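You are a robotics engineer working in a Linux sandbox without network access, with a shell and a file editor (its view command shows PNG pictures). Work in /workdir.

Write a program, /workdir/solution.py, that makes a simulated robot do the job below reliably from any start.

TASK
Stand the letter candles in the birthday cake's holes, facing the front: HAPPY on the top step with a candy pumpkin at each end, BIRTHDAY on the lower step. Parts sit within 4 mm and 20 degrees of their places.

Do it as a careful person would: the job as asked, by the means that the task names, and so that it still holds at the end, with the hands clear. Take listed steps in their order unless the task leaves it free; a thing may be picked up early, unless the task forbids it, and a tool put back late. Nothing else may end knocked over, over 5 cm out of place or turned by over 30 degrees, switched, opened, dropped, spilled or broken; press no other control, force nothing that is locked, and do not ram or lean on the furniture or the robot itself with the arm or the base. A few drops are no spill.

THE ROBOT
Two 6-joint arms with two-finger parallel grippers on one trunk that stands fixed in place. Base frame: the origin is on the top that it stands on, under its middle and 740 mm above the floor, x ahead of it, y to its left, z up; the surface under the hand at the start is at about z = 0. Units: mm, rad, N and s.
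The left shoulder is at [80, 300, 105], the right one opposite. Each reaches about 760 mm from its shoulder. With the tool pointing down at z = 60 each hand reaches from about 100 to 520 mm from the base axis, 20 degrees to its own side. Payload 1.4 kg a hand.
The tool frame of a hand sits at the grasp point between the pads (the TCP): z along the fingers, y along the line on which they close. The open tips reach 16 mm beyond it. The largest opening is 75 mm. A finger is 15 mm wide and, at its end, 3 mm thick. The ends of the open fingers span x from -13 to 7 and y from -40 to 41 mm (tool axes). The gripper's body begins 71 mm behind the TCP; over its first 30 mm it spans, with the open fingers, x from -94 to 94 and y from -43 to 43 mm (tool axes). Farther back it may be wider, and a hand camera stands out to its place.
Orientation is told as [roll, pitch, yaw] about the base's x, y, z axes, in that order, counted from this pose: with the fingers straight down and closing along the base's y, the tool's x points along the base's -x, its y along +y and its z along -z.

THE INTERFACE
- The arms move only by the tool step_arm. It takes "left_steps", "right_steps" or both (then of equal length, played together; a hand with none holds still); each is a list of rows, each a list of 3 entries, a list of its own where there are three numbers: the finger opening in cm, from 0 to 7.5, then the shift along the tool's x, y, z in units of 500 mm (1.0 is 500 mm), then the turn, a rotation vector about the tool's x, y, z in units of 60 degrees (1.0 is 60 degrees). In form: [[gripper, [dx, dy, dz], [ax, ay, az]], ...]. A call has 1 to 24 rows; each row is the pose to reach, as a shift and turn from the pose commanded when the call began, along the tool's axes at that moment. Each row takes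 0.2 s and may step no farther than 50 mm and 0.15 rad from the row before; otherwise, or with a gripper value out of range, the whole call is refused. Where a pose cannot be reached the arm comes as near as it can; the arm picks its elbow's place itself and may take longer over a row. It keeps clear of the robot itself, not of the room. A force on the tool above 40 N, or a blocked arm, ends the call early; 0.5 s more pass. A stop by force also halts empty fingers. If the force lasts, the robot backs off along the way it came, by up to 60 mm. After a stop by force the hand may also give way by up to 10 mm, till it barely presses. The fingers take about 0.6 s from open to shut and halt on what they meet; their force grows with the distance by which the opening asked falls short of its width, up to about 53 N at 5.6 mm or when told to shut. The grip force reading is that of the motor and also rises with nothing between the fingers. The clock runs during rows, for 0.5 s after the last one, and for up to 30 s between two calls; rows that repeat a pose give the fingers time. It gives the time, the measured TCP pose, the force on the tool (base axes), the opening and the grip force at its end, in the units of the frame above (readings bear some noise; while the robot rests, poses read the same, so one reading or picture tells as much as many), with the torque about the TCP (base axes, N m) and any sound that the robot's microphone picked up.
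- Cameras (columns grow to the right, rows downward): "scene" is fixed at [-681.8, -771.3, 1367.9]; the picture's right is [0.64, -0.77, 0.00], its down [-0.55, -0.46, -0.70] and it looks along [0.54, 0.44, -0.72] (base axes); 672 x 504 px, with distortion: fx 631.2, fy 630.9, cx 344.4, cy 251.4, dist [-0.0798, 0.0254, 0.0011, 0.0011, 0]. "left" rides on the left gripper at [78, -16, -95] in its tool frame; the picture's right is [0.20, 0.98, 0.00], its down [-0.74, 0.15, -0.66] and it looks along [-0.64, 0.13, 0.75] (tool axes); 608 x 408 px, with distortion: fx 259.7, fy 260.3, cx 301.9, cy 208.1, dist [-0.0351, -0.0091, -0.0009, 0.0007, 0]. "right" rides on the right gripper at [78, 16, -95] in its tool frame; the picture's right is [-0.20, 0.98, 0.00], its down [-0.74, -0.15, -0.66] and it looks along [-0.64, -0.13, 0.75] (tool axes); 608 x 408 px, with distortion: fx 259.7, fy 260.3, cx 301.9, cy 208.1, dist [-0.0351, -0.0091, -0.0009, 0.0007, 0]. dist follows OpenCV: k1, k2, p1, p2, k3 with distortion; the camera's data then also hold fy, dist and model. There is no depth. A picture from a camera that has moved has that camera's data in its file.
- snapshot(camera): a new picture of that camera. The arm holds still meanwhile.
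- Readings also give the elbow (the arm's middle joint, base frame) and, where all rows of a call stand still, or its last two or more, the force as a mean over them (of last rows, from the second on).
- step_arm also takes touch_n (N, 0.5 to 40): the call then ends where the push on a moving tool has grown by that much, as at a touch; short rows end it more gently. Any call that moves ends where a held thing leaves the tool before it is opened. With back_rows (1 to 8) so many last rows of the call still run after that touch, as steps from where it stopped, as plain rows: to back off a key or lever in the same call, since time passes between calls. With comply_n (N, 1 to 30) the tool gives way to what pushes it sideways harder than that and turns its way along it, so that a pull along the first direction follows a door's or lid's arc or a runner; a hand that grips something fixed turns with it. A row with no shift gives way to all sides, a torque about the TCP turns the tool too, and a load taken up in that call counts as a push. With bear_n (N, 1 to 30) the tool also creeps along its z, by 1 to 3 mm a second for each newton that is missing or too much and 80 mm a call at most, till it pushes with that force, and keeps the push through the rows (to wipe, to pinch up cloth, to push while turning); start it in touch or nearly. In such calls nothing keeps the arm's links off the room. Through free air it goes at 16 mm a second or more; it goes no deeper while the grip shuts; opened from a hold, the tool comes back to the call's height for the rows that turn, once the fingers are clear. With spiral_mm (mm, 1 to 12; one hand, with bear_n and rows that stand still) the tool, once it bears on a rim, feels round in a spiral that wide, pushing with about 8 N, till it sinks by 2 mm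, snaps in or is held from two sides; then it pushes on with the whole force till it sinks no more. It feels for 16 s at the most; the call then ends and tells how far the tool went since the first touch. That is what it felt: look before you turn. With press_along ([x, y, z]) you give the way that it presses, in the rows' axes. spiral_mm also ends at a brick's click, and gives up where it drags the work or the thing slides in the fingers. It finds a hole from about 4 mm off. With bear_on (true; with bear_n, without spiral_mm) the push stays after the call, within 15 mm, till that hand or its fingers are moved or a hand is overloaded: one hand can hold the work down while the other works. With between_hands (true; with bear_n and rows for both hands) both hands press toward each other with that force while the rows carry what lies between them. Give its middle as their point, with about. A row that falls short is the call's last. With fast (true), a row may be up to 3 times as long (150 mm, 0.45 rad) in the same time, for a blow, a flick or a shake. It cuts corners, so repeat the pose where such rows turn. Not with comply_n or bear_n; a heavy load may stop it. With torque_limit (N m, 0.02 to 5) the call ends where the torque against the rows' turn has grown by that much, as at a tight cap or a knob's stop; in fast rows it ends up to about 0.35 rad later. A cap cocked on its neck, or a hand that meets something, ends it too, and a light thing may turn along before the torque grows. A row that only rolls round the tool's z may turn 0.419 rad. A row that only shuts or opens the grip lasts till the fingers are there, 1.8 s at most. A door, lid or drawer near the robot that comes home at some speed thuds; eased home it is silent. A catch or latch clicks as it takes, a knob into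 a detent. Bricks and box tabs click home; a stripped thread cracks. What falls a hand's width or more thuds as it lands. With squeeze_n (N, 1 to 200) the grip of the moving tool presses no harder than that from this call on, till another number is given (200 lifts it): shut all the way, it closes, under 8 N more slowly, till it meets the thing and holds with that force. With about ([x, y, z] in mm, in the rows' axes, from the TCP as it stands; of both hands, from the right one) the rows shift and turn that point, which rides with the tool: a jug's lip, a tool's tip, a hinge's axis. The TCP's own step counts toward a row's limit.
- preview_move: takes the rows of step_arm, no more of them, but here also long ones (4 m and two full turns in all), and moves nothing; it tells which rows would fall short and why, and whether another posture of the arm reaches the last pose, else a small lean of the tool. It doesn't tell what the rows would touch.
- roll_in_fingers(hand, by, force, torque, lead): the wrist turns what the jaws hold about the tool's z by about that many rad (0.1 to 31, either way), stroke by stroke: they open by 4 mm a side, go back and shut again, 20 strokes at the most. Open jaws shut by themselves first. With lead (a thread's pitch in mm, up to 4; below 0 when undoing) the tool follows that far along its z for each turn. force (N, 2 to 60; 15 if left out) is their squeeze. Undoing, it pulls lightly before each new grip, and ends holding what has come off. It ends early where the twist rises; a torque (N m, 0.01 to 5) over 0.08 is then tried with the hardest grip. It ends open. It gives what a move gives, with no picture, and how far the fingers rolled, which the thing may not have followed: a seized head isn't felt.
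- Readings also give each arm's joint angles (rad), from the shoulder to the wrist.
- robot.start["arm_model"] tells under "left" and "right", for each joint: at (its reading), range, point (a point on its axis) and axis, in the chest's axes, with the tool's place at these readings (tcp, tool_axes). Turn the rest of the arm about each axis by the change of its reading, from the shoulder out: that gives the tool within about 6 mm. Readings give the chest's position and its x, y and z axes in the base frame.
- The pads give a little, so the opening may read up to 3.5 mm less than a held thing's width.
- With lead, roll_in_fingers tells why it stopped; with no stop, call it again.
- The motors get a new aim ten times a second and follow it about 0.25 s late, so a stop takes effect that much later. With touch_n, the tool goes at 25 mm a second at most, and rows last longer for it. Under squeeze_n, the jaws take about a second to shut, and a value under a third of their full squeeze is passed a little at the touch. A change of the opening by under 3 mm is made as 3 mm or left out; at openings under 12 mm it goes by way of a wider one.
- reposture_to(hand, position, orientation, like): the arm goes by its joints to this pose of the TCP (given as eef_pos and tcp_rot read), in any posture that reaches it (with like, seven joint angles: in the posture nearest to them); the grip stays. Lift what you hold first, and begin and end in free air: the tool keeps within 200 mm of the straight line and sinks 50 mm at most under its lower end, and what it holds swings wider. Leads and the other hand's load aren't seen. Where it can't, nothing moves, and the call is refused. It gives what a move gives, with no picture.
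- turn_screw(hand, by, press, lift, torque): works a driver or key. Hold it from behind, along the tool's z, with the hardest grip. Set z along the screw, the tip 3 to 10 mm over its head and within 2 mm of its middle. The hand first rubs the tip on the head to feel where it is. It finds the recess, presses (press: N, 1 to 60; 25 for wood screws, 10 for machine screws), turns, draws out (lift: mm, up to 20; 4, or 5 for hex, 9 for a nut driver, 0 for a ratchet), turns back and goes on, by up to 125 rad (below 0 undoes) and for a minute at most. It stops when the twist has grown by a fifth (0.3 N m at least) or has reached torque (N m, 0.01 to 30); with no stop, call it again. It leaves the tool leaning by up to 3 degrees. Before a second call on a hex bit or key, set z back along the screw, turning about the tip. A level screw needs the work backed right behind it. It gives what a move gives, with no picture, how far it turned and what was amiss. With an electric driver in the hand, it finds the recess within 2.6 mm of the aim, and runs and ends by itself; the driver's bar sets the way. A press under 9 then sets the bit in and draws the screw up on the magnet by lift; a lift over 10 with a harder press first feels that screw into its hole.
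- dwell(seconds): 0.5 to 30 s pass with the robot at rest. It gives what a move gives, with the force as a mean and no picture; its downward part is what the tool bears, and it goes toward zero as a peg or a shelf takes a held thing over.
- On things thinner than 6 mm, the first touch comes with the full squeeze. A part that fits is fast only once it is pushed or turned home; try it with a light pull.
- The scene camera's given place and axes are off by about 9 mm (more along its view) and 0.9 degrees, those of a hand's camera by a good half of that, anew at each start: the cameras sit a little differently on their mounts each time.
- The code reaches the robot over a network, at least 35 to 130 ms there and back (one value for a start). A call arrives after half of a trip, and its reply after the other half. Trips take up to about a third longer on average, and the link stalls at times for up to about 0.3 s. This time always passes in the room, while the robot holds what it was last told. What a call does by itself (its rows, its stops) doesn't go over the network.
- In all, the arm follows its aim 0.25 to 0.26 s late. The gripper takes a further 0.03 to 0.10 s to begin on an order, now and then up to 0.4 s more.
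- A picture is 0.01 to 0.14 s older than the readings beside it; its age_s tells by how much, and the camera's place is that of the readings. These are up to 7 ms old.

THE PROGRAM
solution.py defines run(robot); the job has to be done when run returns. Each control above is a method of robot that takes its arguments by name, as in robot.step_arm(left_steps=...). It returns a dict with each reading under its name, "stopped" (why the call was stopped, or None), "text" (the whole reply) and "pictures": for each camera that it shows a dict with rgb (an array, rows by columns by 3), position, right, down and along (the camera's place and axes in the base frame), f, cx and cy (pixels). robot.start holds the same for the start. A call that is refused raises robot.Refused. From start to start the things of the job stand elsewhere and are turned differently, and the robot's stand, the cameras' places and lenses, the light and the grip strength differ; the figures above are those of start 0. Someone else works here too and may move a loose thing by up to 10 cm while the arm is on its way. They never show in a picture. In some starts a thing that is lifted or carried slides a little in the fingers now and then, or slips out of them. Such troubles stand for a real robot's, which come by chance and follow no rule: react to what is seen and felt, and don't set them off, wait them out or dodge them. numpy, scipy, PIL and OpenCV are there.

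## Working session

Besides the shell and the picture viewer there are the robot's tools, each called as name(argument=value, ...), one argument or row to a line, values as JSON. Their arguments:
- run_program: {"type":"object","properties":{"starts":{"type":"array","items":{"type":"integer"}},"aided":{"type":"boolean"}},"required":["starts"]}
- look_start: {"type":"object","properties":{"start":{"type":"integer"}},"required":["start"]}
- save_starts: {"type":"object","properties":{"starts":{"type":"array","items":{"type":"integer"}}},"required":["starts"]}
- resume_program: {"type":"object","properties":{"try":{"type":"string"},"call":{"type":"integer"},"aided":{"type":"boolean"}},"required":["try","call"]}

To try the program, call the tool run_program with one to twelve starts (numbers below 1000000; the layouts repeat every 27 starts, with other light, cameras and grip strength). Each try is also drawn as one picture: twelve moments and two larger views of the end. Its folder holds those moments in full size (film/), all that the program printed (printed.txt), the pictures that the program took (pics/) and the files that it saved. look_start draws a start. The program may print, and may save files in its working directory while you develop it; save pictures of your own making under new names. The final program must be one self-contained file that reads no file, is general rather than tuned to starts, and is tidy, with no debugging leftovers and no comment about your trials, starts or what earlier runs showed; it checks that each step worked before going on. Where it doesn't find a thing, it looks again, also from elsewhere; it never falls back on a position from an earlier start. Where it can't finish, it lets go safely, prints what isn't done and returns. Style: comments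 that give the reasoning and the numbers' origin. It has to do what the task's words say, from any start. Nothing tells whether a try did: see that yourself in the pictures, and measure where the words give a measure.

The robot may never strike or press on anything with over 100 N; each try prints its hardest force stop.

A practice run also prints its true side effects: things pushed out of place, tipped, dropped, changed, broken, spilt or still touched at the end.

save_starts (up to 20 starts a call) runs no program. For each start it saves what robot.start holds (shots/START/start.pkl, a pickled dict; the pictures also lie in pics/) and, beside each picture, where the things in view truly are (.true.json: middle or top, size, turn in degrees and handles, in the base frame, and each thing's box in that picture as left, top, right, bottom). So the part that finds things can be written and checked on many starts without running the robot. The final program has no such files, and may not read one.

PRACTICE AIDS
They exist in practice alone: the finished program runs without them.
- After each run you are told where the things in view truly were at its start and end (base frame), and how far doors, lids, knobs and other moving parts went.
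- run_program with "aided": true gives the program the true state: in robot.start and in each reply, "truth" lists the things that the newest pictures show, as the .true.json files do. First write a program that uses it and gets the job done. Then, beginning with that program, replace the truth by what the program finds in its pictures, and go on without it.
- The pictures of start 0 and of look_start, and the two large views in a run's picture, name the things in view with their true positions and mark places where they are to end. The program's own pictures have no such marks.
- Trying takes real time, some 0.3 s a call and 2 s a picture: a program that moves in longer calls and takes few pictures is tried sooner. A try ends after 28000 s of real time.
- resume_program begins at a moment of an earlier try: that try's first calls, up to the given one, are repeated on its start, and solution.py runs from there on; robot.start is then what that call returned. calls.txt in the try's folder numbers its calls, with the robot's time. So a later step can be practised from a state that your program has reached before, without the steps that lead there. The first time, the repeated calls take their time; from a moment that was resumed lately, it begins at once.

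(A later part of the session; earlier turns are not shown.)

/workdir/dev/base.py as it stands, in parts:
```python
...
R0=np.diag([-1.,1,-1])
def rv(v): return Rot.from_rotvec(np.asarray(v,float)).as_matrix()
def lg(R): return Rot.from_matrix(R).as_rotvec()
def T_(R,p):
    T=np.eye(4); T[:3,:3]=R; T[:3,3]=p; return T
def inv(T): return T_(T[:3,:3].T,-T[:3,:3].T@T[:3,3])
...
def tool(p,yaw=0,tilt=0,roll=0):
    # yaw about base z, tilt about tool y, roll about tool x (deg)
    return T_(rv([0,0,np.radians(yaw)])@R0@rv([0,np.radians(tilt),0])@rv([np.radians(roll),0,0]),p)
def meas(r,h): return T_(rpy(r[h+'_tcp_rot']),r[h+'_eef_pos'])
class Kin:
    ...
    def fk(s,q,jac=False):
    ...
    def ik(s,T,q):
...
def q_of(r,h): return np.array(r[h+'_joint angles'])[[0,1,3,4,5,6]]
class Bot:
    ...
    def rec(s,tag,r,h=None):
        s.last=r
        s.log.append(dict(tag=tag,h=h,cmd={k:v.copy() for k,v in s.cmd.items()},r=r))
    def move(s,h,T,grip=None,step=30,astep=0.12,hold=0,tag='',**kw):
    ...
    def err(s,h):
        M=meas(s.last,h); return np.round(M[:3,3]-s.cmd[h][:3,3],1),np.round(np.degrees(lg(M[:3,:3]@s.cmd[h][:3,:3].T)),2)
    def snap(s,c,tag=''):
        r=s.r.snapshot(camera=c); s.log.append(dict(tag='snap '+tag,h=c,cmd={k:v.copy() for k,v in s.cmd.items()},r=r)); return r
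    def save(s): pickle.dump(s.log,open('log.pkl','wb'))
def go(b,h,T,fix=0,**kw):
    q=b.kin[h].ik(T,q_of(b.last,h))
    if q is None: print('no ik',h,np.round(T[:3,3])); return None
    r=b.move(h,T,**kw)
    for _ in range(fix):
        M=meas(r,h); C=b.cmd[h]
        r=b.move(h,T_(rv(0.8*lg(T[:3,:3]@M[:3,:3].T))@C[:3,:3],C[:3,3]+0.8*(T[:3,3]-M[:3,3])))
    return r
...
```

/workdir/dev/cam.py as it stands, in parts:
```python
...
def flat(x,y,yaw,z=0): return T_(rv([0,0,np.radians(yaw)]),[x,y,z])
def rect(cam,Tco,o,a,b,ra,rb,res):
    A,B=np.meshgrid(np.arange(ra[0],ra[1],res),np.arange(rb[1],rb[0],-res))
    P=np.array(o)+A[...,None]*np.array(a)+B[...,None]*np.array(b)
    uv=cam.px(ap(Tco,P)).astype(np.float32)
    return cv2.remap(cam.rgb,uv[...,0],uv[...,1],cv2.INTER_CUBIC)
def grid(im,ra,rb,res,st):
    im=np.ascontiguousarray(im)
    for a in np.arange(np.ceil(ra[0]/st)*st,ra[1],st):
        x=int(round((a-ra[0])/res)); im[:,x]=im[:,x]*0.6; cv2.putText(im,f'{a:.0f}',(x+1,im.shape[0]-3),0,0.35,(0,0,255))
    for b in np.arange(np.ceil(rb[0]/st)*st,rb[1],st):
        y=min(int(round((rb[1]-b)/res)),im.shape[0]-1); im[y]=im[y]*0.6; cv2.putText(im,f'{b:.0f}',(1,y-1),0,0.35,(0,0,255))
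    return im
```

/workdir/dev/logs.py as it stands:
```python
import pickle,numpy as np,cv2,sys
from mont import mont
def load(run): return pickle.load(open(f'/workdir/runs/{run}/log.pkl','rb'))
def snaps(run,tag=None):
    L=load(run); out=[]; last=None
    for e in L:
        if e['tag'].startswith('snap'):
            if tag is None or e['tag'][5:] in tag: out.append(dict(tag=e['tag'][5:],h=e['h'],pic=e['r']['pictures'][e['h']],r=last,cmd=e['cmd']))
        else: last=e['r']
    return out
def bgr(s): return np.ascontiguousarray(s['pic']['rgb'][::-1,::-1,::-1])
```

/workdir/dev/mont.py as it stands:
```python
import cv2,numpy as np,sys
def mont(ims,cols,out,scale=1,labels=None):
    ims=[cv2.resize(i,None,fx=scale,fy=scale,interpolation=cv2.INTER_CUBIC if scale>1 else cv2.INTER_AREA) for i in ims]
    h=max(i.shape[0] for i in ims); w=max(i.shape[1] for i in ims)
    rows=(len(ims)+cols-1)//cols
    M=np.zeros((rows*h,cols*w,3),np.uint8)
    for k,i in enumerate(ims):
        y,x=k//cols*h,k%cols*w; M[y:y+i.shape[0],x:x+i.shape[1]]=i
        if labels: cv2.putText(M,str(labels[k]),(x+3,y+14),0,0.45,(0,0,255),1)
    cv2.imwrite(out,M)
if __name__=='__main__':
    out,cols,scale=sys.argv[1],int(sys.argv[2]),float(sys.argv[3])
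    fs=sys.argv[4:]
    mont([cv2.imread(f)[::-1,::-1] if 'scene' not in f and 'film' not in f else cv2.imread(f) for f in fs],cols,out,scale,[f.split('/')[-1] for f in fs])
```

View /workdir/view/a.png

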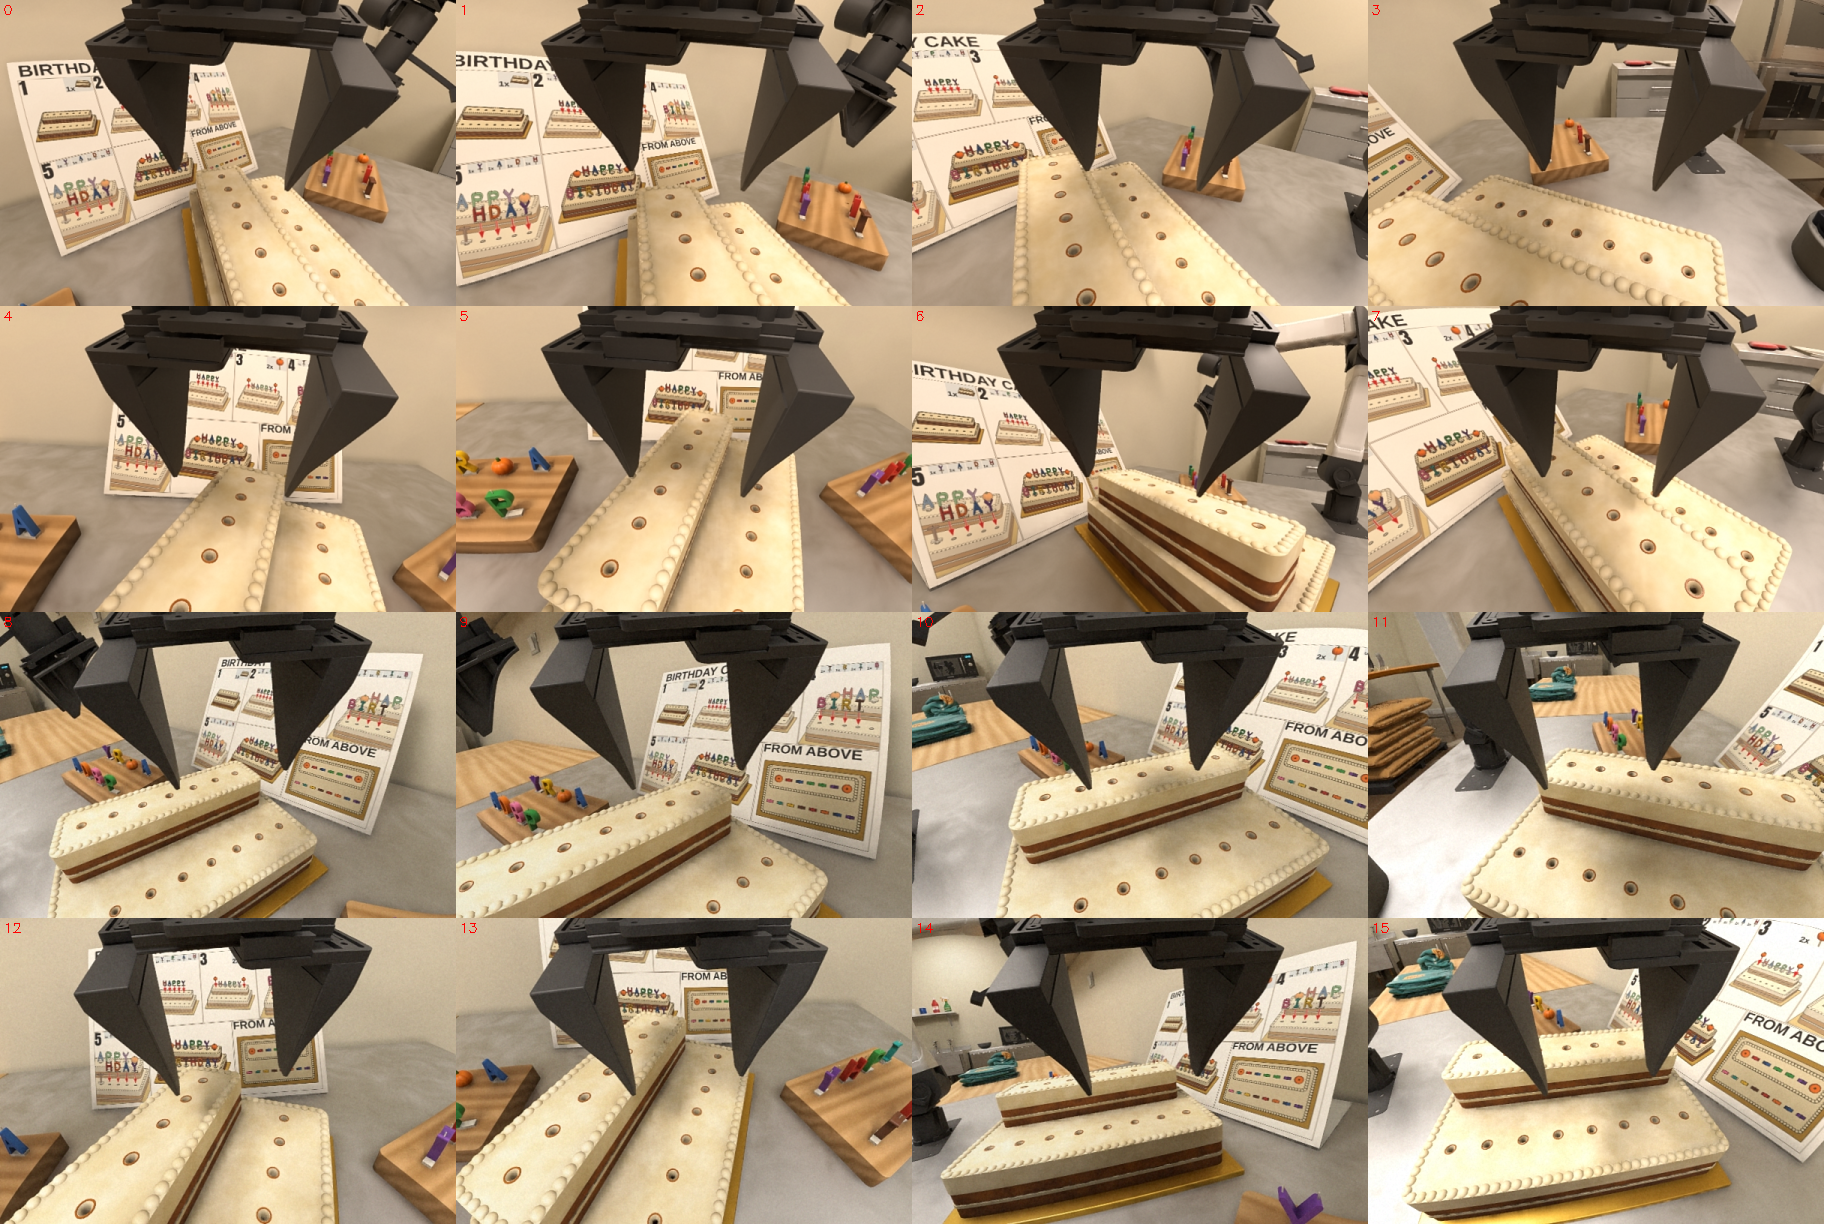

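View /workdir/view/b.png

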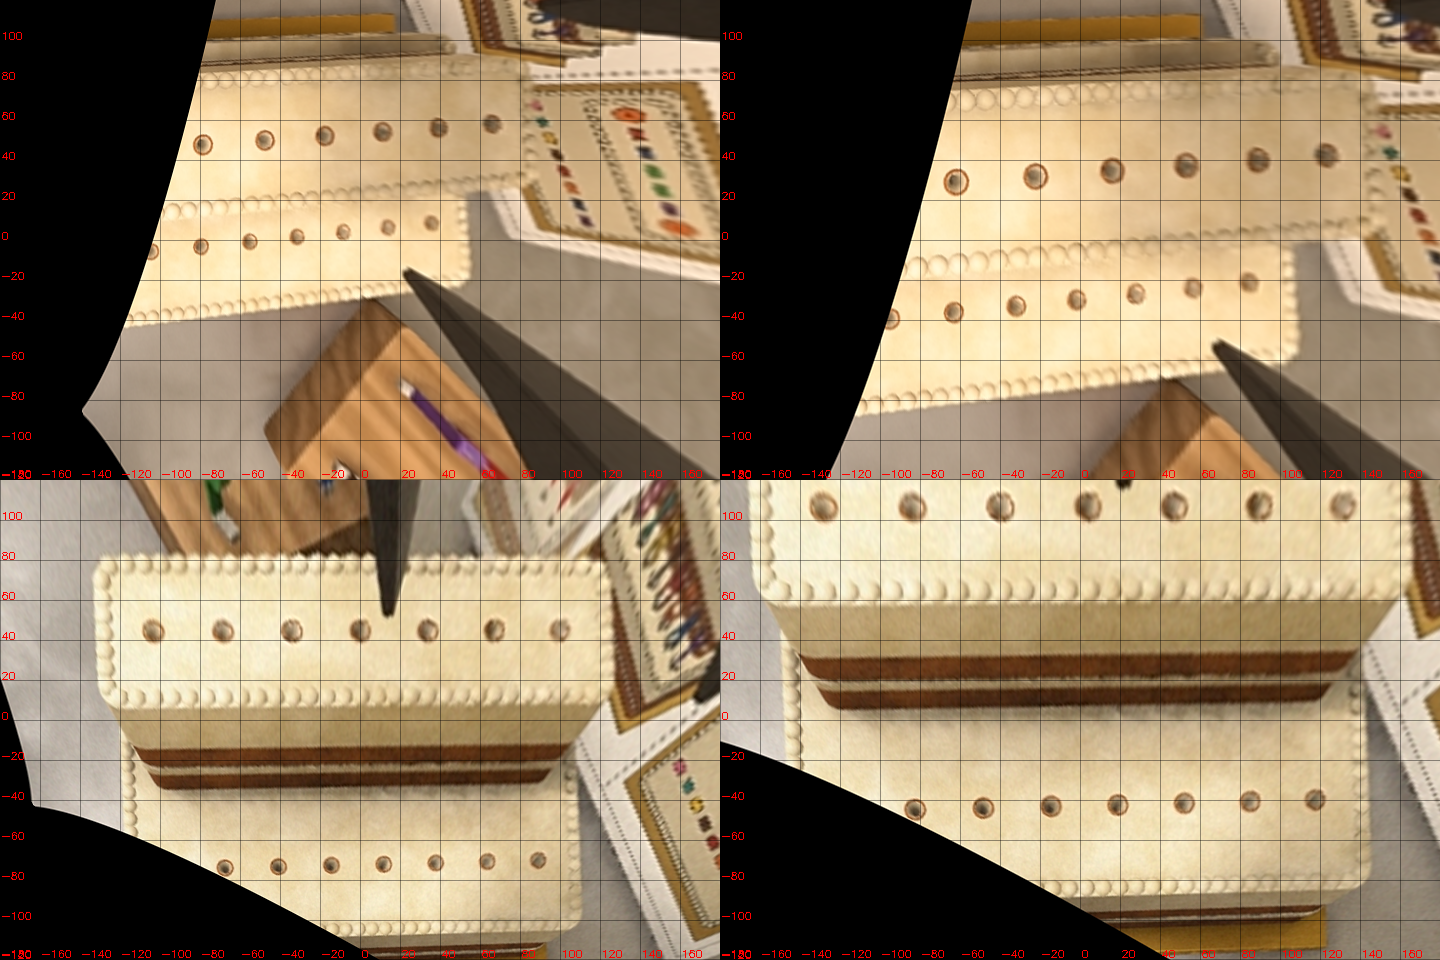

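```bash
cd /workdir/dev; cat > rings.py <<'E'
from logs import *; from cam import *
from scipy.optimize import least_squares
from scipy import ndimage as ndi
def ring_blobs(cam):
    f=cam.rgb.astype(np.float32)+8
    L=cv2.GaussianBlur(np.log(f),(0,0),0.7)
    k=cv2.getStructuringElement(cv2.MORPH_ELLIPSE,(31,31))
    g=0.5*(L[...,1]+L[...,2])
    bg=cv2.morphologyEx(g,cv2.MORPH_CLOSE,k)
    d=bg-g
    m=ndi.binary_fill_holes(d>0.28).astype(np.uint8)
    n,lab,st,ce=cv2.connectedComponentsWithStats(m)
    out=[]
    for i in range(1,n):
        x,y,w,h,a=st[i]
        if a<12 or max(w,h)>45 or x<2 or y<2 or x+w>cam.w-2 or y+h>cam.h-2: continue
        yy,xx=np.nonzero(lab[y:y+h,x:x+w]==i); C=np.cov([xx,yy])+np.eye(2)/12
        ev=np.linalg.eigvalsh(C)
        if a<0.9*4*np.pi*np.sqrt(ev.prod()) or ev[1]>16*ev[0]: continue
        if bg[int(ce[i][1]),int(ce[i][0])]<np.log(120): continue
        out.append([*ce[i],2*np.sqrt(ev[1]),2*np.sqrt(ev[0])])
    return np.array(out).reshape(-1,4)
def holes(g): # pitch top, pitch low, v top, v low, z low
    return np.array([[g[0]*(i-3),g[2],104] for i in range(7)]+[[g[1]*(i-3.5),g[3],g[4]] for i in range(8)])
def se3(x): return T_(rv(x[3:]),x[:3])
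def ring_refine(cam,T,P,r0=4.7):
    # centre of the brown ridge in the ring's own plane
    f=np.log(cam.rgb.astype(np.float32)+8); red=2*f[...,0]-f[...,1]-f[...,2]
    c=np.array(P,float); a=np.linspace(0,2*np.pi,32,endpoint=False); D=np.c_[np.cos(a),np.sin(a),0*a]
    for w in(2.5,1.8,1.5):
        rs=r0+np.linspace(-w,w,21)
        uv=cam.px(ap(T,c+D[:,None]*rs[None,:,None])).astype(np.float32)
        v=cv2.remap(red,uv[...,0],uv[...,1],cv2.INTER_CUBIC); v=np.maximum(v-0.5*(v.max(1)+np.median(v,1))[:,None]+0.02,0)
        r=(v*rs).sum(1)/v.sum(1)
        x=np.linalg.lstsq(np.c_[D[:,:2],np.ones(32)],r,rcond=None)[0]; c[:2]+=x[:2]
    return cam.px(ap(T,c)),x[2]
if __name__=='__main__':
    S=snaps('005_start3',['cake','held'])
    g=np.array([34,34,45,-46,57.]); H=holes(g); obs=[]
    for s in S:
        c=Cam(s['pic']); B=ring_blobs(c); best=None
        T0=inv(c.T)@flat(333,19,-23)
        rng=np.random.default_rng(0)
        for k in range(60):
            x=np.r_[rng.normal(0,6,3),rng.normal(0,0.04,3)]
            for th in(25,12,6,3):
                uv=c.px(ap(se3(x)@T0,H)); d=np.linalg.norm(uv[:,None]-B[None,:,:2],axis=2); j=d.argmin(1); ok=d.min(1)<th
                if ok.sum()<3: break
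                x=least_squares(lambda x:np.r_[(c.px(ap(se3(x)@T0,H[ok]))-B[j[ok],:2]).ravel(),x[:3]/8,x[3:]/0.05],x,max_nfev=5).x
            else:
                sc=ok.sum()-0.15*np.sum((x/[8,8,8,.05,.05,.05])**2)
                if best is None or sc>best[0]: best=(sc,x,ok,j)
        sc,x,ok,j=best; T=se3(x)@T0
        R=[ring_refine(c,T,H[i]) for i in np.nonzero(ok)[0]]
        print(s['h'],len(B),ok.astype(int),np.round(x[:3],1),np.round(np.degrees(x[3:]),1),np.round(np.median([r[1] for r in R]),2))
        obs.append((c,T,np.nonzero(ok)[0],np.array([r[0] for r in R])))
    def res(p):
        H=holes([34,p[0],p[1],p[2],p[3]]); H[7:,0]+=p[4]
        return np.concatenate([(c.px(ap(se3(p[5+6*k:11+6*k])@T,H[i]))-uv).ravel() for k,(c,T,i,uv) in enumerate(obs)]+[[p[1]-45],p[5:]*0.01])
    r=least_squares(res,np.r_[34,45,-46,57,0,np.zeros(6*len(obs))],loss='soft_l1',f_scale=0.3)
    print(r.x[:5],np.median(np.abs(r.fun)))
    pickle.dump([se3(r.x[5+6*k:11+6*k])@o[1] for k,o in enumerate(obs)],open('cakeT.pkl','wb'))
E
python3 rings.py
```

```text
left 21 [0 1 1 1 1 1 1 0 0 1 1 1 1 1 1] [-4.  -3.2  4.1] [ 3.7  2.  -2. ] 4.38
left 25 [0 0 0 1 1 1 1 0 0 0 0 1 1 1 1] [-2.5 -6.   6.3] [ 3.1  2.1 -1.6] 4.68
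left 19 [0 0 1 1 1 1 1 0 0 1 1 1 1 1 1] [ 2.6 -4.7  5.1] [ 3.7  2.1 -1.7] 4.66
left 24 [0 0 0 1 1 1 1 0 1 1 1 1 1 1 1] [ 0.6 -5.1 -0.2] [ 3.8  0.8 -3.7] 4.67
left 19 [0 0 0 1 1 1 1 0 0 0 0 0 1 1 1] [ 0.7 -6.  11.5] [ 1.7  2.5 -0.5] 4.71
left 18 [1 1 1 1 1 1 1 0 0 1 1 1 0 0 0] [-0.  -1.3  7.3] [ 2.3  2.6 -0.4] 4.77
left 15 [1 1 1 0 0 0 0 1 0 0 1 0 0 0 0] [ 5.2 -9.7  2.5] [ 0.5 -1.5 -4.7] 4.13
left 14 [1 1 1 1 1 0 0 1 1 1 0 1 1 1 0] [ 0.7  0.4 -1.5] [ 4.3  1.3 -3.1] 4.5
right 34 [1 1 1 1 1 1 1 0 0 1 1 1 1 1 1] [-3.9 12.4 11. ] [ 2.6  1.8 -1.1] 4.53
right 18 [1 1 1 1 1 1 0 0 0 0 0 0 0 1 1] [-15.7   3.4  11.2] [0.9 4.8 0.1] 4.63
right 31 [1 0 1 1 0 0 0 0 1 1 1 1 1 1 1] [-6.8  8.8 11. ] [ 2.4  2.3 -0.7] 4.73
right 19 [0 1 1 1 1 1 1 1 1 1 0 0 0 0 0] [-4.6  1.   9.2] [-0.5  1.6  0.8] 4.64
right 21 [0 0 1 1 1 1 1 0 0 0 0 0 1 1 1] [-12.4  -0.9   9.2] [-0.6  2.4  0.1] 4.7
right 22 [0 1 1 1 0 1 1 0 0 1 1 1 1 1 1] [-4.2 -0.1  9. ] [ 0.2  1.  -0.5] 4.6
right 15 [0 0 0 0 0 0 0 1 1 1 1 1 1 1 1] [-7.9  2.5  8.2] [-1.3  2.7  0.4] 4.09
right 30 [0 0 0 1 1 1 0 1 1 1 1 1 1 1 1] [-8.5 12.6  9.9] [2.8 2.5 0.2] 4.55
left 31 [1 1 1 1 1 1 1 0 0 1 1 1 1 1 0] [-6.5 -3.   6.5] [ 1.9  3.3 -0.9] 4.62
[ 33.93851024  44.99846918 -40.67773816  57.9899009   -0.30916586] 0.042971405966241605
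```

```bash
cd /workdir/dev; cat > q.py <<'E'
from logs import *; from cam import *
S=snaps('005_start3',['cake','held']); TT=pickle.load(open('cakeT.pkl','rb'))
def R(i,o,a,b,ra,rb,res=0.4,st=10): return grid(rect(Cam(S[i]['pic']),TT[i],o,a,b,ra,rb,res)[...,::-1],ra,rb,res,st)
X,Y,Z=np.eye(3)
ims=[R(8,[0,0,104],X,Y,(-170,170),(-5,95)),R(15,[0,0,58],X,Y,(-170,170),(-100,0)),
R(15,[0,0,4],X,Y,(-170,170),(-120,-20)),R(0,[0,0,58],X,Y,(-170,170),(15,115)),
R(10,[0,8,0],X,Z,(-170,170),(30,130)),R(15,[0,-85,0],X,Z,(-170,170),(-10,90)),
R(16,[0,0,104],X,Y,(-170,170),(-5,95)),R(16,[0,0,4],X,Y,(-170,170),(15,115))]
mont(ims,2,'../view/b.png')
E
python3 q.py
```

```text
(no output)
```

View /workdir/view/b.png

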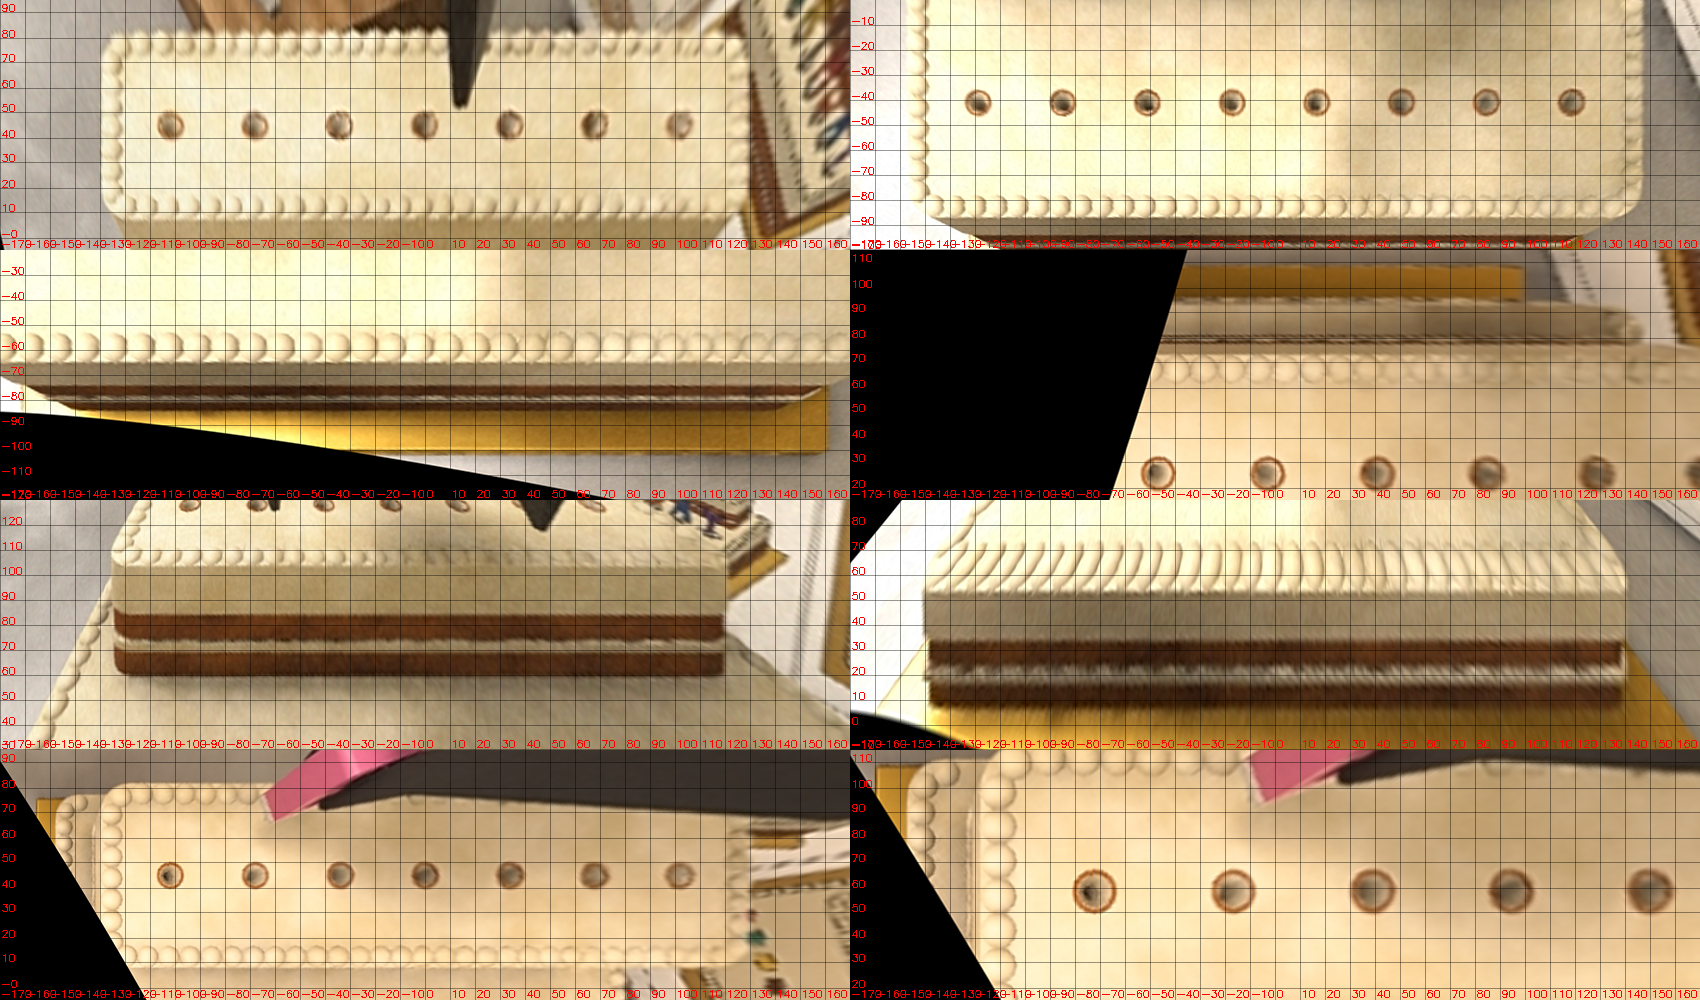

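```bash
cd /workdir; cat > dev/e3.py <<'E'
def run(robot):
    b=Bot(robot)
    try:
        rng=np.random.default_rng(1)
        for h,sg in(('left',1),('right',-1)):
            K=b.kin[h]
            T=tool([300,sg*60+8,170],-sg*60,-12)
            go(b,h,tool([330,sg*280,190],0,-10))
            r=robot.reposture_to(hand=h,position=list(T[:3,3]),orientation=list(Rot.from_matrix(T[:3,:3]@R0).as_euler('xyz')))
            b.cmd[h]=T; b.rec('repost',r,h); print(r['text'][-300:],b.err(h))
            b.move(h,T,grip=0.9,hold=2)
            b.rec('dwell',robot.dwell(seconds=3),h); print(b.err(h))
            q0=K.ik(T,q_of(r,h))
            if h=='left':
              for j in range(6):
                st=0.003 if j<3 else 0.009
                for n,k in enumerate(list(range(1,8))+list(range(6,-8,-1))+list(range(-6,1))):
                    q=q0.copy(); q[j]+=st*k
                    b.move(h,K.fk(q),tag=f'stair{j}')
                    if k in(7,-7) or (k in(0,2,-2,-4) and j in(1,3,4)): b.snap(h,'stair')
            n=0
            while n<26:
                T=tool([rng.uniform(200,370),8+sg*rng.uniform(-60,130),rng.uniform(150,220)],-sg*rng.uniform(-10,120),rng.uniform(-35,0))
                q=K.ik(T,q_of(b.last,h))
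                if q is None or q[2]<0.3: continue
                c=T[:3,3]+T[:3,:3]@[78,0,-95]
                if c[2]<170: continue
                b.move(h,T,hold=1); b.snap(h,'cake'); n+=1
            go(b,h,tool([300,sg*330,200],0,-20))
    finally: b.save(); print('\n'*3+' '*2500)
E
cat dev/base.py dev/e3.py > solution.py
```

```text
(no output)
```

run_program(
  starts=[15],
)

```text
start 15: the program ran to its end; ended at 282 s after 318 calls; force stops 0; side effects: none; picture: runs/006_start15/film.png
truly, at the start (base frame, mm): birthday cake middle [281.0, 8.0, 52.0], turned -180.0 degrees; candy pumpkin middle [356.0, 308.0, 31.0], turned -84.0 degrees; letter h candle middle [283.0, -301.0, 37.0], turned -79.0 degrees; letter a candle middle [277.0, 421.0, 37.0], turned -88.0 degrees; letter p candle middle [377.0, -325.0, 37.0], turned -74.0 degrees; letter p candle middle [275.0, 253.0, 37.0], turned -81.0 degrees; letter y candle middle [338.0, -220.0, 37.0], turned -63.0 degrees; candy pumpkin middle [321.0, -406.0, 31.0], turned -79.0 degrees; letter b candle middle [276.0, 309.0, 37.0], turned -88.0 degrees; letter i candle middle [396.0, -378.0, 37.0], turned -74.0 degrees; letter r candle middle [357.0, 364.0, 37.0], turned -81.0 degrees; letter t candle middle [263.0, -248.0, 37.0], turned -63.0 degrees; letter h candle middle [358.0, -273.0, 37.0], turned -79.0 degrees; letter d candle middle [277.0, 365.0, 37.0], turned -88.0 degrees; letter a candle middle [355.0, 252.0, 37.0], turned -95.0 degrees; letter y candle middle [357.0, 420.0, 37.0], turned -81.0 degrees
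truly, at the end (base frame, mm): birthday cake middle [281.0, 8.0, 52.0], turned -180.0 degrees; candy pumpkin middle [356.0, 308.0, 31.0], turned -84.0 degrees; letter h candle middle [283.0, -301.0, 37.0], turned -79.0 degrees; letter p candle middle [377.0, -325.0, 37.0], turned -74.0 degrees; letter p candle middle [275.0, 253.0, 37.0], turned -81.0 degrees; letter y candle middle [338.0, -220.0, 37.0], turned -63.0 degrees; candy pumpkin middle [321.0, -406.0, 31.0], turned -79.0 degrees; letter b candle middle [276.0, 309.0, 37.0], turned -88.0 degrees; letter i candle middle [396.0, -378.0, 37.0], turned -74.0 degrees; letter r candle middle [357.0, 364.0, 37.0], turned -81.0 degrees; letter t candle middle [263.0, -248.0, 37.0], turned -63.0 degrees; letter h candle middle [358.0, -273.0, 37.0], turned -79.0 degrees; letter a candle middle [355.0, 252.0, 37.0], turned -95.0 degrees; letter y candle middle [357.0, 420.0, 37.0], turned -81.0 degrees; candle block middle [316.0, 336.0, 14.0], turned -91.0 degrees; topper block middle [330.0, -313.0, 14.0], turned -70.0 degrees
```

```bash
cd /workdir/dev; cut -c1-200 ../runs/006_start15/printed.txt | head -12; python3 -c "import matplotlib" ; cat > q.py <<'E'
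from logs import *; from cam import *
np.set_printoptions(linewidth=200,suppress=True)
L=load('006_start15'); st=pickle.load(open('../shots/15/start.pkl','rb'))
K={h:Kin(st['arm_model'][h],np.array(st['chest position'])) for h in('left','right')}
for j in range(6):
    E=[e for e in L if e['tag']==f'stair{j}']
    qc=np.array([K['left'].ik(e['cmd']['left'],q_of(e['r'],'left')) for e in E]); q=np.array([q_of(e['r'],'left') for e in E])
    print('j',j,'cmd',np.round((qc[:,j]-qc[-1,j])*1000).astype(int)); print('    got',np.round((q[:,j]-qc[-1,j])*1000).astype(int)); print('   others range',np.round(np.ptp(q,axis=0)*1000))
for h in K:
  print(h)
  E=[e for e in L if e['h']==h and e['tag']=='']
  for a,e in list(zip(E[:-1],E[1:]))[-14:-1]:
    q=q_of(e['r'],h); qc=K[h].ik(e['cmd'][h],q); qa=K[h].ik(a['cmd'][h],q_of(a['r'],h))
    T,J,_=K[h].fk(q,True); tau=J.T@np.r_[e['r'][h+'_force'],np.array(e['r'][h+'_ft_torque'])*1000]/1000
    print(np.round((qc-q)*1000).astype(int),np.sign(qc-qa).astype(int),np.round(tau,2))
E
python3 q.py
```

```text
ce: [0.6, 0.3, 1.3]
right_ft_torque: [0.02, 0.01, 0.0]
right_width: 75.0
right_finger_force: 0.0
right_joint angles: [0.003, 0.433, 0.0, 1.272, 1.429, 1.564, 0.014]
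right_elbow: [190.9, -299.0, 344.9]
chest position: [-0.0, -0.2, 104.9]
chest axes: [[1.0, 0.0, 0.0], [0.0, 1.0, 0.0], [0.0, 0.0, 1.0]] (array([-1.5,  2.1,  0.1]), array([0.37, 0.55, 1.61]))
(array([-1.7,  1.2,  0.4]), array([0.39, 0.29, 0.52]))
.3, -4.6, -3.4]
right_ft_torque: [-0.09, 0.04, -0.04]
right_width: 75.0
j 0 cmd [  3   6   9  12  15  18  21  18  15  12   9   6   3   0  -3  -6  -9 -12 -15 -18 -21 -18 -15 -12  -9  -6  -3   0]
    got [  3   7   9  12  16  19  23  21  17  17  14  10   7   3   0  -2  -5  -7  -9 -12 -16 -16 -14 -11  -7  -4  -5  -4]
   others range [39.  3.  7.  5.  1.  5.]
j 1 cmd [  3   6   9  12  15  18  21  18  15  12   9   6   3   0  -3  -6  -9 -12 -15 -18 -21 -18 -15 -12  -9  -6  -3   0]
    got [  6   7   6   7  11  14  14  18  18  20  18  11  11   6   6   4   0  -7 -12 -12 -15 -17 -17 -15 -15 -12  -8  -8]
   others range [ 4. 37. 14.  2.  1.  2.]
j 2 cmd [  3   6   9  12  15  18  21  18  15  12   9   6   3   0  -3  -6  -9 -12 -15 -18 -21 -18 -15 -12  -9  -6  -3   0]
    got [  5  10  10  10  10  17  23  21  14  10   2   3   3  -4  -5  -5  -9 -12 -16 -25 -23 -23 -12 -12 -11  -9  -4   0]
   others range [ 5. 11. 48.  1.  1.  2.]
j 3 cmd [  9  18  27  36  45  54  63  54  45  36  27  18   9   0  -9 -18 -27 -36 -45 -54 -63 -54 -45 -36 -27 -18  -9   0]
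    got [  2   8  11  25  39  41  51  51  51  50  39  29  18   8   4  -5 -17 -27 -39 -48 -57 -59 -55 -48 -43 -36 -19 -19]
   others range [  5.   7.  14. 110.   2.   2.]
j 4 cmd [  9  18  27  36  45  54  63  54  45  36  27  18   9   0  -9 -18 -27 -36 -45 -54 -63 -54 -45 -36 -27 -18  -9   0]
    got [  2  10  21  31  37  44  56  56  52  45  33  28  21  12   2  -5 -14 -30 -38 -44 -58 -56 -54 -45 -35 -24 -16  -5]
   others range [  4.   2.   4.   4. 114.   0.]
j 5 cmd [  9  18  27  36  45  54  63  54  45  36  27  18   9   0  -9 -18 -27 -36 -45 -54 -63 -54 -45 -36 -27 -18  -9   0]
    got [  3   3  14  26  33  44  54  54  52  52  42  31  24  14   5  -5 -12 -23 -31 -40 -47 -49 -47 -47 -38 -30 -19 -11]
   others range [  4.   2.   7.   1.   2. 103.]
left
[ 3  2 -9 15  9 15] [-1 -1 -1  1  1  1] [ 0.17  0.51  1.05  0.57 -0.1  -0.01]
[ 0  3 -5 -6  9 13] [ 1  1 -1 -1  1  1] [-0.14  0.84  2.33  1.85 -0.04 -0.25]
[  1   7 -12  18 -10 -14] [-1  1 -1  1 -1 -1] [ 0.25  1.03  2.33  1.8  -0.06  0.25]
[ 1 -3  2  8 10 13] [ 1 -1  1 -1  1  1] [ 0.16 -0.2  -1.74 -1.53 -0.11  0.19]
[  0   2  -6  -1  -8 -13] [-1  1 -1 -1 -1 -1] [ 0.16  0.87  2.24  1.76 -0.01  0.15]
[ -2   1  -1  11  -9 -17] [-1  1 -1  1 -1 -1] [ 0.81  1.05  2.62  2.1  -0.05  0.38]
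[ 2  1 -3 12  8 15] [ 1 -1  1  1  1  1] [-0.47 -0.61 -1.48 -0.9   0.31 -0.26]
[ 1  4 -7  3 11 15] [ 1  1 -1 -1  1  1] [-0.28  1.19  2.7   2.1   0.08 -0.14]
[ -1   5  -6  12 -12 -20] [ 1  1 -1  1 -1 -1] [0.09 1.06 2.16 1.83 0.13 0.31]
[ -2  -2  -3  -5 -18 -12] [-1 -1  1 -1 -1 -1] [-0.36  0.42 -0.69 -0.9   0.19 -0.06]
[ 5 -5  2  8 11 13] [ 1 -1  1  1  1  1] [-0.18 -0.2  -1.28 -1.07  0.12 -0.22]
[ -3   2  -6  -7 -15  12] [-1  1 -1 -1 -1  1] [0.37 0.7  1.99 1.45 0.05 0.18]
[-1  2 -4 13  6 17] [ 1  1 -1  1  1  1] [-0.38  0.98  2.32  1.53 -0.01 -0.23]
right
[  0   5  -9  12 -10 -14] [-1  1 -1 -1 -1 -1] [ 0.13  1.04  2.09  1.39 -0.02  0.13]
[  0   0   4   2   6 -12] [ 1  1 -1  1 -1 -1] [-0.44  0.82  1.65  1.26  0.1   0.21]
[-1  8 -8 14 12 12] [-1 -1 -1 -1  1  1] [-0.08  1.32  2.86  2.51 -0.19 -0.38]
[  2  -5   3   3 -11 -14] [ 1 -1  1 -1 -1 -1] [ 0.1  -1.03 -2.26 -1.43 -0.02  0.11]
[  0   6  -9  18 -10 -22] [-1 -1  1  1 -1 -1] [ 0.61  0.72  1.9   1.12 -0.02  0.22]
[ 0  6 -7 12 10 15] [ 1  1 -1 -1  1  1] [-0.28  0.8   2.42  1.73  0.05 -0.2 ]
[ 2  3 -4 -7 16 19] [-1  1 -1 -1  1  1] [ 0.18  0.06  0.24  0.28 -0.13 -0.12]
[ 3 -6  5  8  9 13] [ 1 -1  1  1  1  1] [ 0.61 -0.45 -1.59 -1.15 -0.22  0.17]
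[ -1   1  -2   9 -11 -15] [-1  1 -1  1 -1 -1] [-0.26  0.64  1.9   1.26  0.06 -0.06]
[ -2   5  -4  10  -5 -12] [-1  1 -1  1 -1 -1] [ 0.01  0.31  1.1   0.91 -0.11  0.24]
[ 0 -6  2 -5 11 15] [ 1 -1  1 -1  1  1] [-0.19 -0.43 -1.67 -1.18  0.08  0.02]
[ -3   0  -1  -9  -8 -15] [-1 -1  1 -1 -1 -1] [ 0.1  -0.48 -1.8  -1.17 -0.01  0.15]
[  2   4  -4 -10  -8 -11] [ 1  1 -1 -1 -1 -1] [-0.08  0.89  2.21  1.57  0.05  0.04]Traceback (most recent call last):
  File "<string>", line 1, in <module>
    import matplotlib
ModuleNotFoundError: No module named 'matplotlib'
```

```bash
cd /workdir/dev; cat > cakeposes.py <<'E'
from rings import *
H=holes([34,34,41,-44.8,58])
def fit(c,T0,tries=25):
    B=ring_blobs(c); best=None; rng=np.random.default_rng(0)
    for k in range(tries):
        x=np.r_[rng.normal(0,6,3),rng.normal(0,0.04,3)]*(k>0)
        for th in(25,12,6,3):
            uv=c.px(ap(se3(x)@T0,H)); d=np.linalg.norm(uv[:,None]-B[None,:,:2],axis=2); j=d.argmin(1); ok=d.min(1)<th
            if ok.sum()<3: break
            x=least_squares(lambda x:np.r_[(c.px(ap(se3(x)@T0,H[ok]))-B[j[ok],:2]).ravel(),x[:3]/8,x[3:]/0.05],x,max_nfev=5).x
        else:
            sc=ok.sum()-0.15*np.sum((x/[8,8,8,.05,.05,.05])**2)
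            if best is None or sc>best[0]: best=(sc,x,ok,j)
    if best is None: return None
    sc,x,ok,j=best; T=se3(x)@T0
    if ok[:7].sum()<2 or ok[7:].sum()<2 or ok.sum()<6: return None
    for _ in range(2):
        uv=np.array([ring_refine(c,T,H[i])[0] for i in np.nonzero(ok)[0]])
        r=least_squares(lambda x:(c.px(ap(se3(x)@T,H[ok]))-uv).ravel(),np.zeros(6),loss='soft_l1',f_scale=0.2); T=se3(r.x)@T
    return T,r.jac.T@r.jac/0.15**2,np.median(np.abs(r.fun))
out={}
for run,st,pose in(('006_start15',15,(281,8,-180)),('005_start3',3,(333,19,-23))):
    S=snaps(run,['cake','stair','held']); o=[]
    for s in S:
        c=Cam(s['pic']); f=fit(c,inv(c.T)@flat(*pose))
        if f is not None and f[2]<0.2: o.append(dict(h=s['h'],tag=s['tag'],Tco=f[0],I=f[1],camT=c.T,r={k:v for k,v in s['r'].items() if k!='pictures'},cmd=s['cmd']))
    out[st]=(pose,o); print(len(S),len(o))
pickle.dump(out,open('poses.pkl','wb'))
E
time python3 cakeposes.py
cat > q.py <<'E'
from logs import *; from cam import *
from scipy.optimize import least_squares
np.set_printoptions(linewidth=200,suppress=True,precision=2)
def se3(x): return T_(rv(x[3:]),x[:3])
def l6(T): return np.r_[T[:3,3],lg(T[:3,:3])]
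D=pickle.load(open('poses.pkl','rb'))
for st,(pose,O) in D.items():
  s0=pickle.load(open(f'../shots/{st}/start.pkl','rb'))
  for h in('left','right'):
    K=Kin(s0['arm_model'][h],np.array(s0['chest position']))
    M=inv(meas(s0,h))@Cam(s0['pictures'][h]).T
    o=[e for e in O if e['h']==h]
    Q=[K.ik(e['camT']@inv(M),q_of(e['r'],h)) for e in o]
    def model(p,q):
        return K.fk(q+p[:6])@se3(p[6:12])@M
    def err(p,k):
        Tm=flat(*(np.array(pose)+p[12:15]))@inv(o[k]['Tco'])
        Tp=model(p,Q[k]); A=Tm@inv(M); B=Tp@inv(M)
        return np.r_[A[:3,3]-B[:3,3],np.degrees(lg(A[:3,:3]@B[:3,:3].T))]
    ks=[k for k in range(len(o)) if o[k]['tag']!='stair']
    f=lambda p:np.r_[np.concatenate([err(p,k)/[1,1,1,.3,.3,.3] for k in ks]),p[:6]/0.04,p[6:9]/4,p[9:12]/0.01,p[12:15]/0.4]
    r=least_squares(f,np.zeros(15),loss='soft_l1'); p=r.x
    print(st,h,len(ks),'dq deg',np.degrees(p[:6]),'mount',p[6:9],np.degrees(p[9:12]),p[12:])
    E=np.array([err(p,k) for k in ks]); print('  raw',np.median([err(p*0,k) for k in ks],0),'  res mad',1.48*np.median(np.abs(E),0),'max',np.abs(E).max(0))
    if st==15 and h=='left':
        for k in range(len(o)):
            if o[k]['tag']=='stair': print('    ',err(p,k),np.round((Q[k]-Q[0])*1000))
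E
python3 q.py
```

```text
88 74
17 14
15 left 24 dq deg [-0.36  0.59 -0.22  1.54  1.02  0.06] mount [ 7.83 -0.15 -4.68] [-0.34  0.21 -0.  ] [-0.13  0.06  0.98]
  raw [-1.16 14.21 -1.68  2.34  0.45 -0.19]   res mad [0.67 0.28 1.02 0.1  0.11 0.15] max [1.39 1.37 1.75 0.47 0.23 0.38]
     [ 0.43  0.32  0.59 -0.02  0.03  0.26] [0. 0. 0. 0. 0. 0.]
     [-0.39 -2.14  1.19  0.44  0.22 -0.08] [-40.  -3.   3.  -1.   1.  -5.]
     [ 1.   -0.42  1.31  0.37  0.1   0.2 ] [-24.   4.  -6.  -2.  -1.  -5.]
     [ 0.94  0.09  1.14  0.03 -0.01  0.27] [-23.  11.   5.  -4.  -1.  -7.]
     [0.99 0.32 0.54 0.09 0.08 0.28] [-21.   9.  -1.  -4.   0.  -6.]
     [ 0.08 -0.66  0.6   0.23  0.04  0.11] [-26.   4.  -1.  -3.  -1.  -7.]
     [ 0.71 -0.13  0.28  0.07  0.05  0.22] [-23.  -1.  -4.  -3.  -0.  -7.]
     [ 0.72 -0.28  0.39  0.12  0.08  0.2 ] [-22.  -9.  -0.  -3.   0.  -6.]
     [ 0.75 -0.39  0.4   0.21  0.12  0.19] [-22. -19.  -2.  -3.  -0.  -7.]
     [ 0.09  0.05  0.89  0.   -0.03  0.21] [-22. -17.  -0.  -2.  -0.  -7.]
     [ 0.02 -0.11  0.98  0.05 -0.03  0.2 ] [-22. -13.   4.  -3.   0.  -6.]
     [ 0.2  -0.14  1.34  0.16 -0.04  0.23] [-22. -10.   5.  -4.  -0.  -6.]
     [ 0.25 -0.49  0.84  0.07 -0.02  0.13] [-23.  -5.  24.  -4.  -1.  -6.]
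     [-0.09 -0.78  0.74  0.18  0.06  0.02] [-24.   3. -23.  -3.  -1.  -7.]
     [-0.14 -0.51  0.34  0.13 -0.    0.1 ] [-24.  -1.   2.   3.  -1.  -7.]
     [ 0.02 -0.88  0.58  0.03 -0.05  0.11] [-24.  -4.   4.  46.  -1.  -7.]
     [-0.16 -0.76  0.53  0.11 -0.01  0.11] [-24.  -1.  -2.  23.  -2.  -7.]
     [-0.04 -0.31  0.61  0.02  0.02  0.03] [-24.  -1.   0.   0.  -1.  -6.]
     [-0.06 -0.98  1.2   0.34  0.11 -0.02] [-25.   1.  -4. -11.  -2.  -7.]
     [-0.07 -0.27  0.32  0.02 -0.    0.03] [-24.   1.  -1. -34.  -1.  -6.]
     [ 0.03 -0.14  0.55  0.12  0.06  0.06] [-23.   0.   1. -63.  -1.  -6.]
     [-0.12 -1.    0.8   0.11 -0.03 -0.04] [-25.  -0.   2. -52.  -2.  -7.]
     [-0.08 -0.9   0.32  0.05 -0.03  0.03] [-25.  -1.   7. -40.  -2.  -6.]
     [ 0.4  -1.38  0.63  0.34  0.11 -0.03] [-24.  -1.   4. -22.  -2.  -7.]
     [ 0.32 -0.76  0.79  0.15  0.15  0.06] [-23.  -1.   1. -14.   9.  -7.]
     [ 0.71 -0.88  0.94  0.19  0.24  0.09] [-21.  -1.   3. -13.  55.  -7.]
     [ 0.77 -0.41  0.75  0.25  0.03  0.15] [-22.  -1.   2. -12.  24.  -7.]
     [ 0.52 -0.06  0.6   0.21 -0.02  0.15] [-22.  -1.  -2. -10.   8.  -7.]
     [ 0.42 -0.26  0.6   0.13 -0.05  0.13] [-23.  -1.  -1. -11. -10.  -7.]
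     [-0.02 -1.1   0.68  0.28  0.02 -0.04] [-25.  -1.  -1. -11. -34.  -7.]
     [-0.07 -0.82  0.89  0.21 -0.03 -0.02] [-25.  -1.   1. -12. -61.  -8.]
     [ 0.03 -1.49  1.4   0.47  0.26 -0.05] [-24.  -0.   0. -11. -47.  -7.]
     [-0.09 -0.79  0.94  0.09  0.    0.15] [-23.  -1.  -0. -11. -26.  -7.]
     [ 0.37 -0.48  0.71 -0.03  0.13  0.17] [-21.  -1.   3. -11.  -6.  -7.]
     [ 0.25 -0.76  0.63  0.1   0.06  0.04] [-23.  -1.   4. -11.  -6.  43.]
     [ 0.44 -0.55  0.96  0.19  0.15  0.2 ] [-21.  -0.   1. -11.  -5. -58.]
15 right 14 dq deg [ 0.55  0.08  0.92 -0.59  0.59  1.87] mount [ 1.35 -0.52 -1.41] [-0.26  0.31  0.1 ] [0.11 0.05 0.82]
  raw [-3.72  0.68 -3.7  -0.01  0.39 -2.16]   res mad [0.64 0.45 0.52 0.11 0.08 0.12] max [1.18 1.05 1.55 0.45 0.31 0.3 ]
3 left 7 dq deg [ 2.47 -2.66  2.57 -3.51  1.88 -1.26] mount [-2.15  0.72 -2.43] [-0.46 -0.65  0.06] [ 0.14 -0.05 -0.78]
  raw [-2.64 -8.33  8.43 -0.57 -4.82 -2.42]   res mad [0.57 0.9  0.62 0.15 0.14 0.19] max [1.65 2.83 1.94 0.31 0.18 0.34]
3 right 7 dq deg [ 1.24 -0.88  1.32 -1.4   2.67  2.44] mount [ 5.8   2.68 -3.18] [0.01 0.51 0.07] [0.06 0.   0.51]
  raw [-7.65 -1.31  0.98 -0.96 -1.64 -2.44]   res mad [1.   1.06 0.4  0.21 0.19 0.22] max [1.33 1.71 1.47 0.29 0.22 0.4 ]
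real	1m25.744s
user	1m19.521s
sys	0m6.452s
```

```bash
cd /workdir/dev; cat > q.py <<'E'
from logs import *; from cam import *
S=snaps('005_start3',['finger'])
print([s['r'][s['h']+'_width'] for s in S])
ims=[]
for i in (0,3,5,8):
    im=bgr(S[i])[0:270,60:560]; im=(255*(im/255.)**0.55).astype(np.uint8); ims.append(im)
mont(ims,2,'../view/b.png',1.8)
E
python3 q.py
```

```text
[75.0, 50.0, 25.0, 10.0, 0.0, 75.0, 50.0, 25.0, 10.0, 0.0]
```

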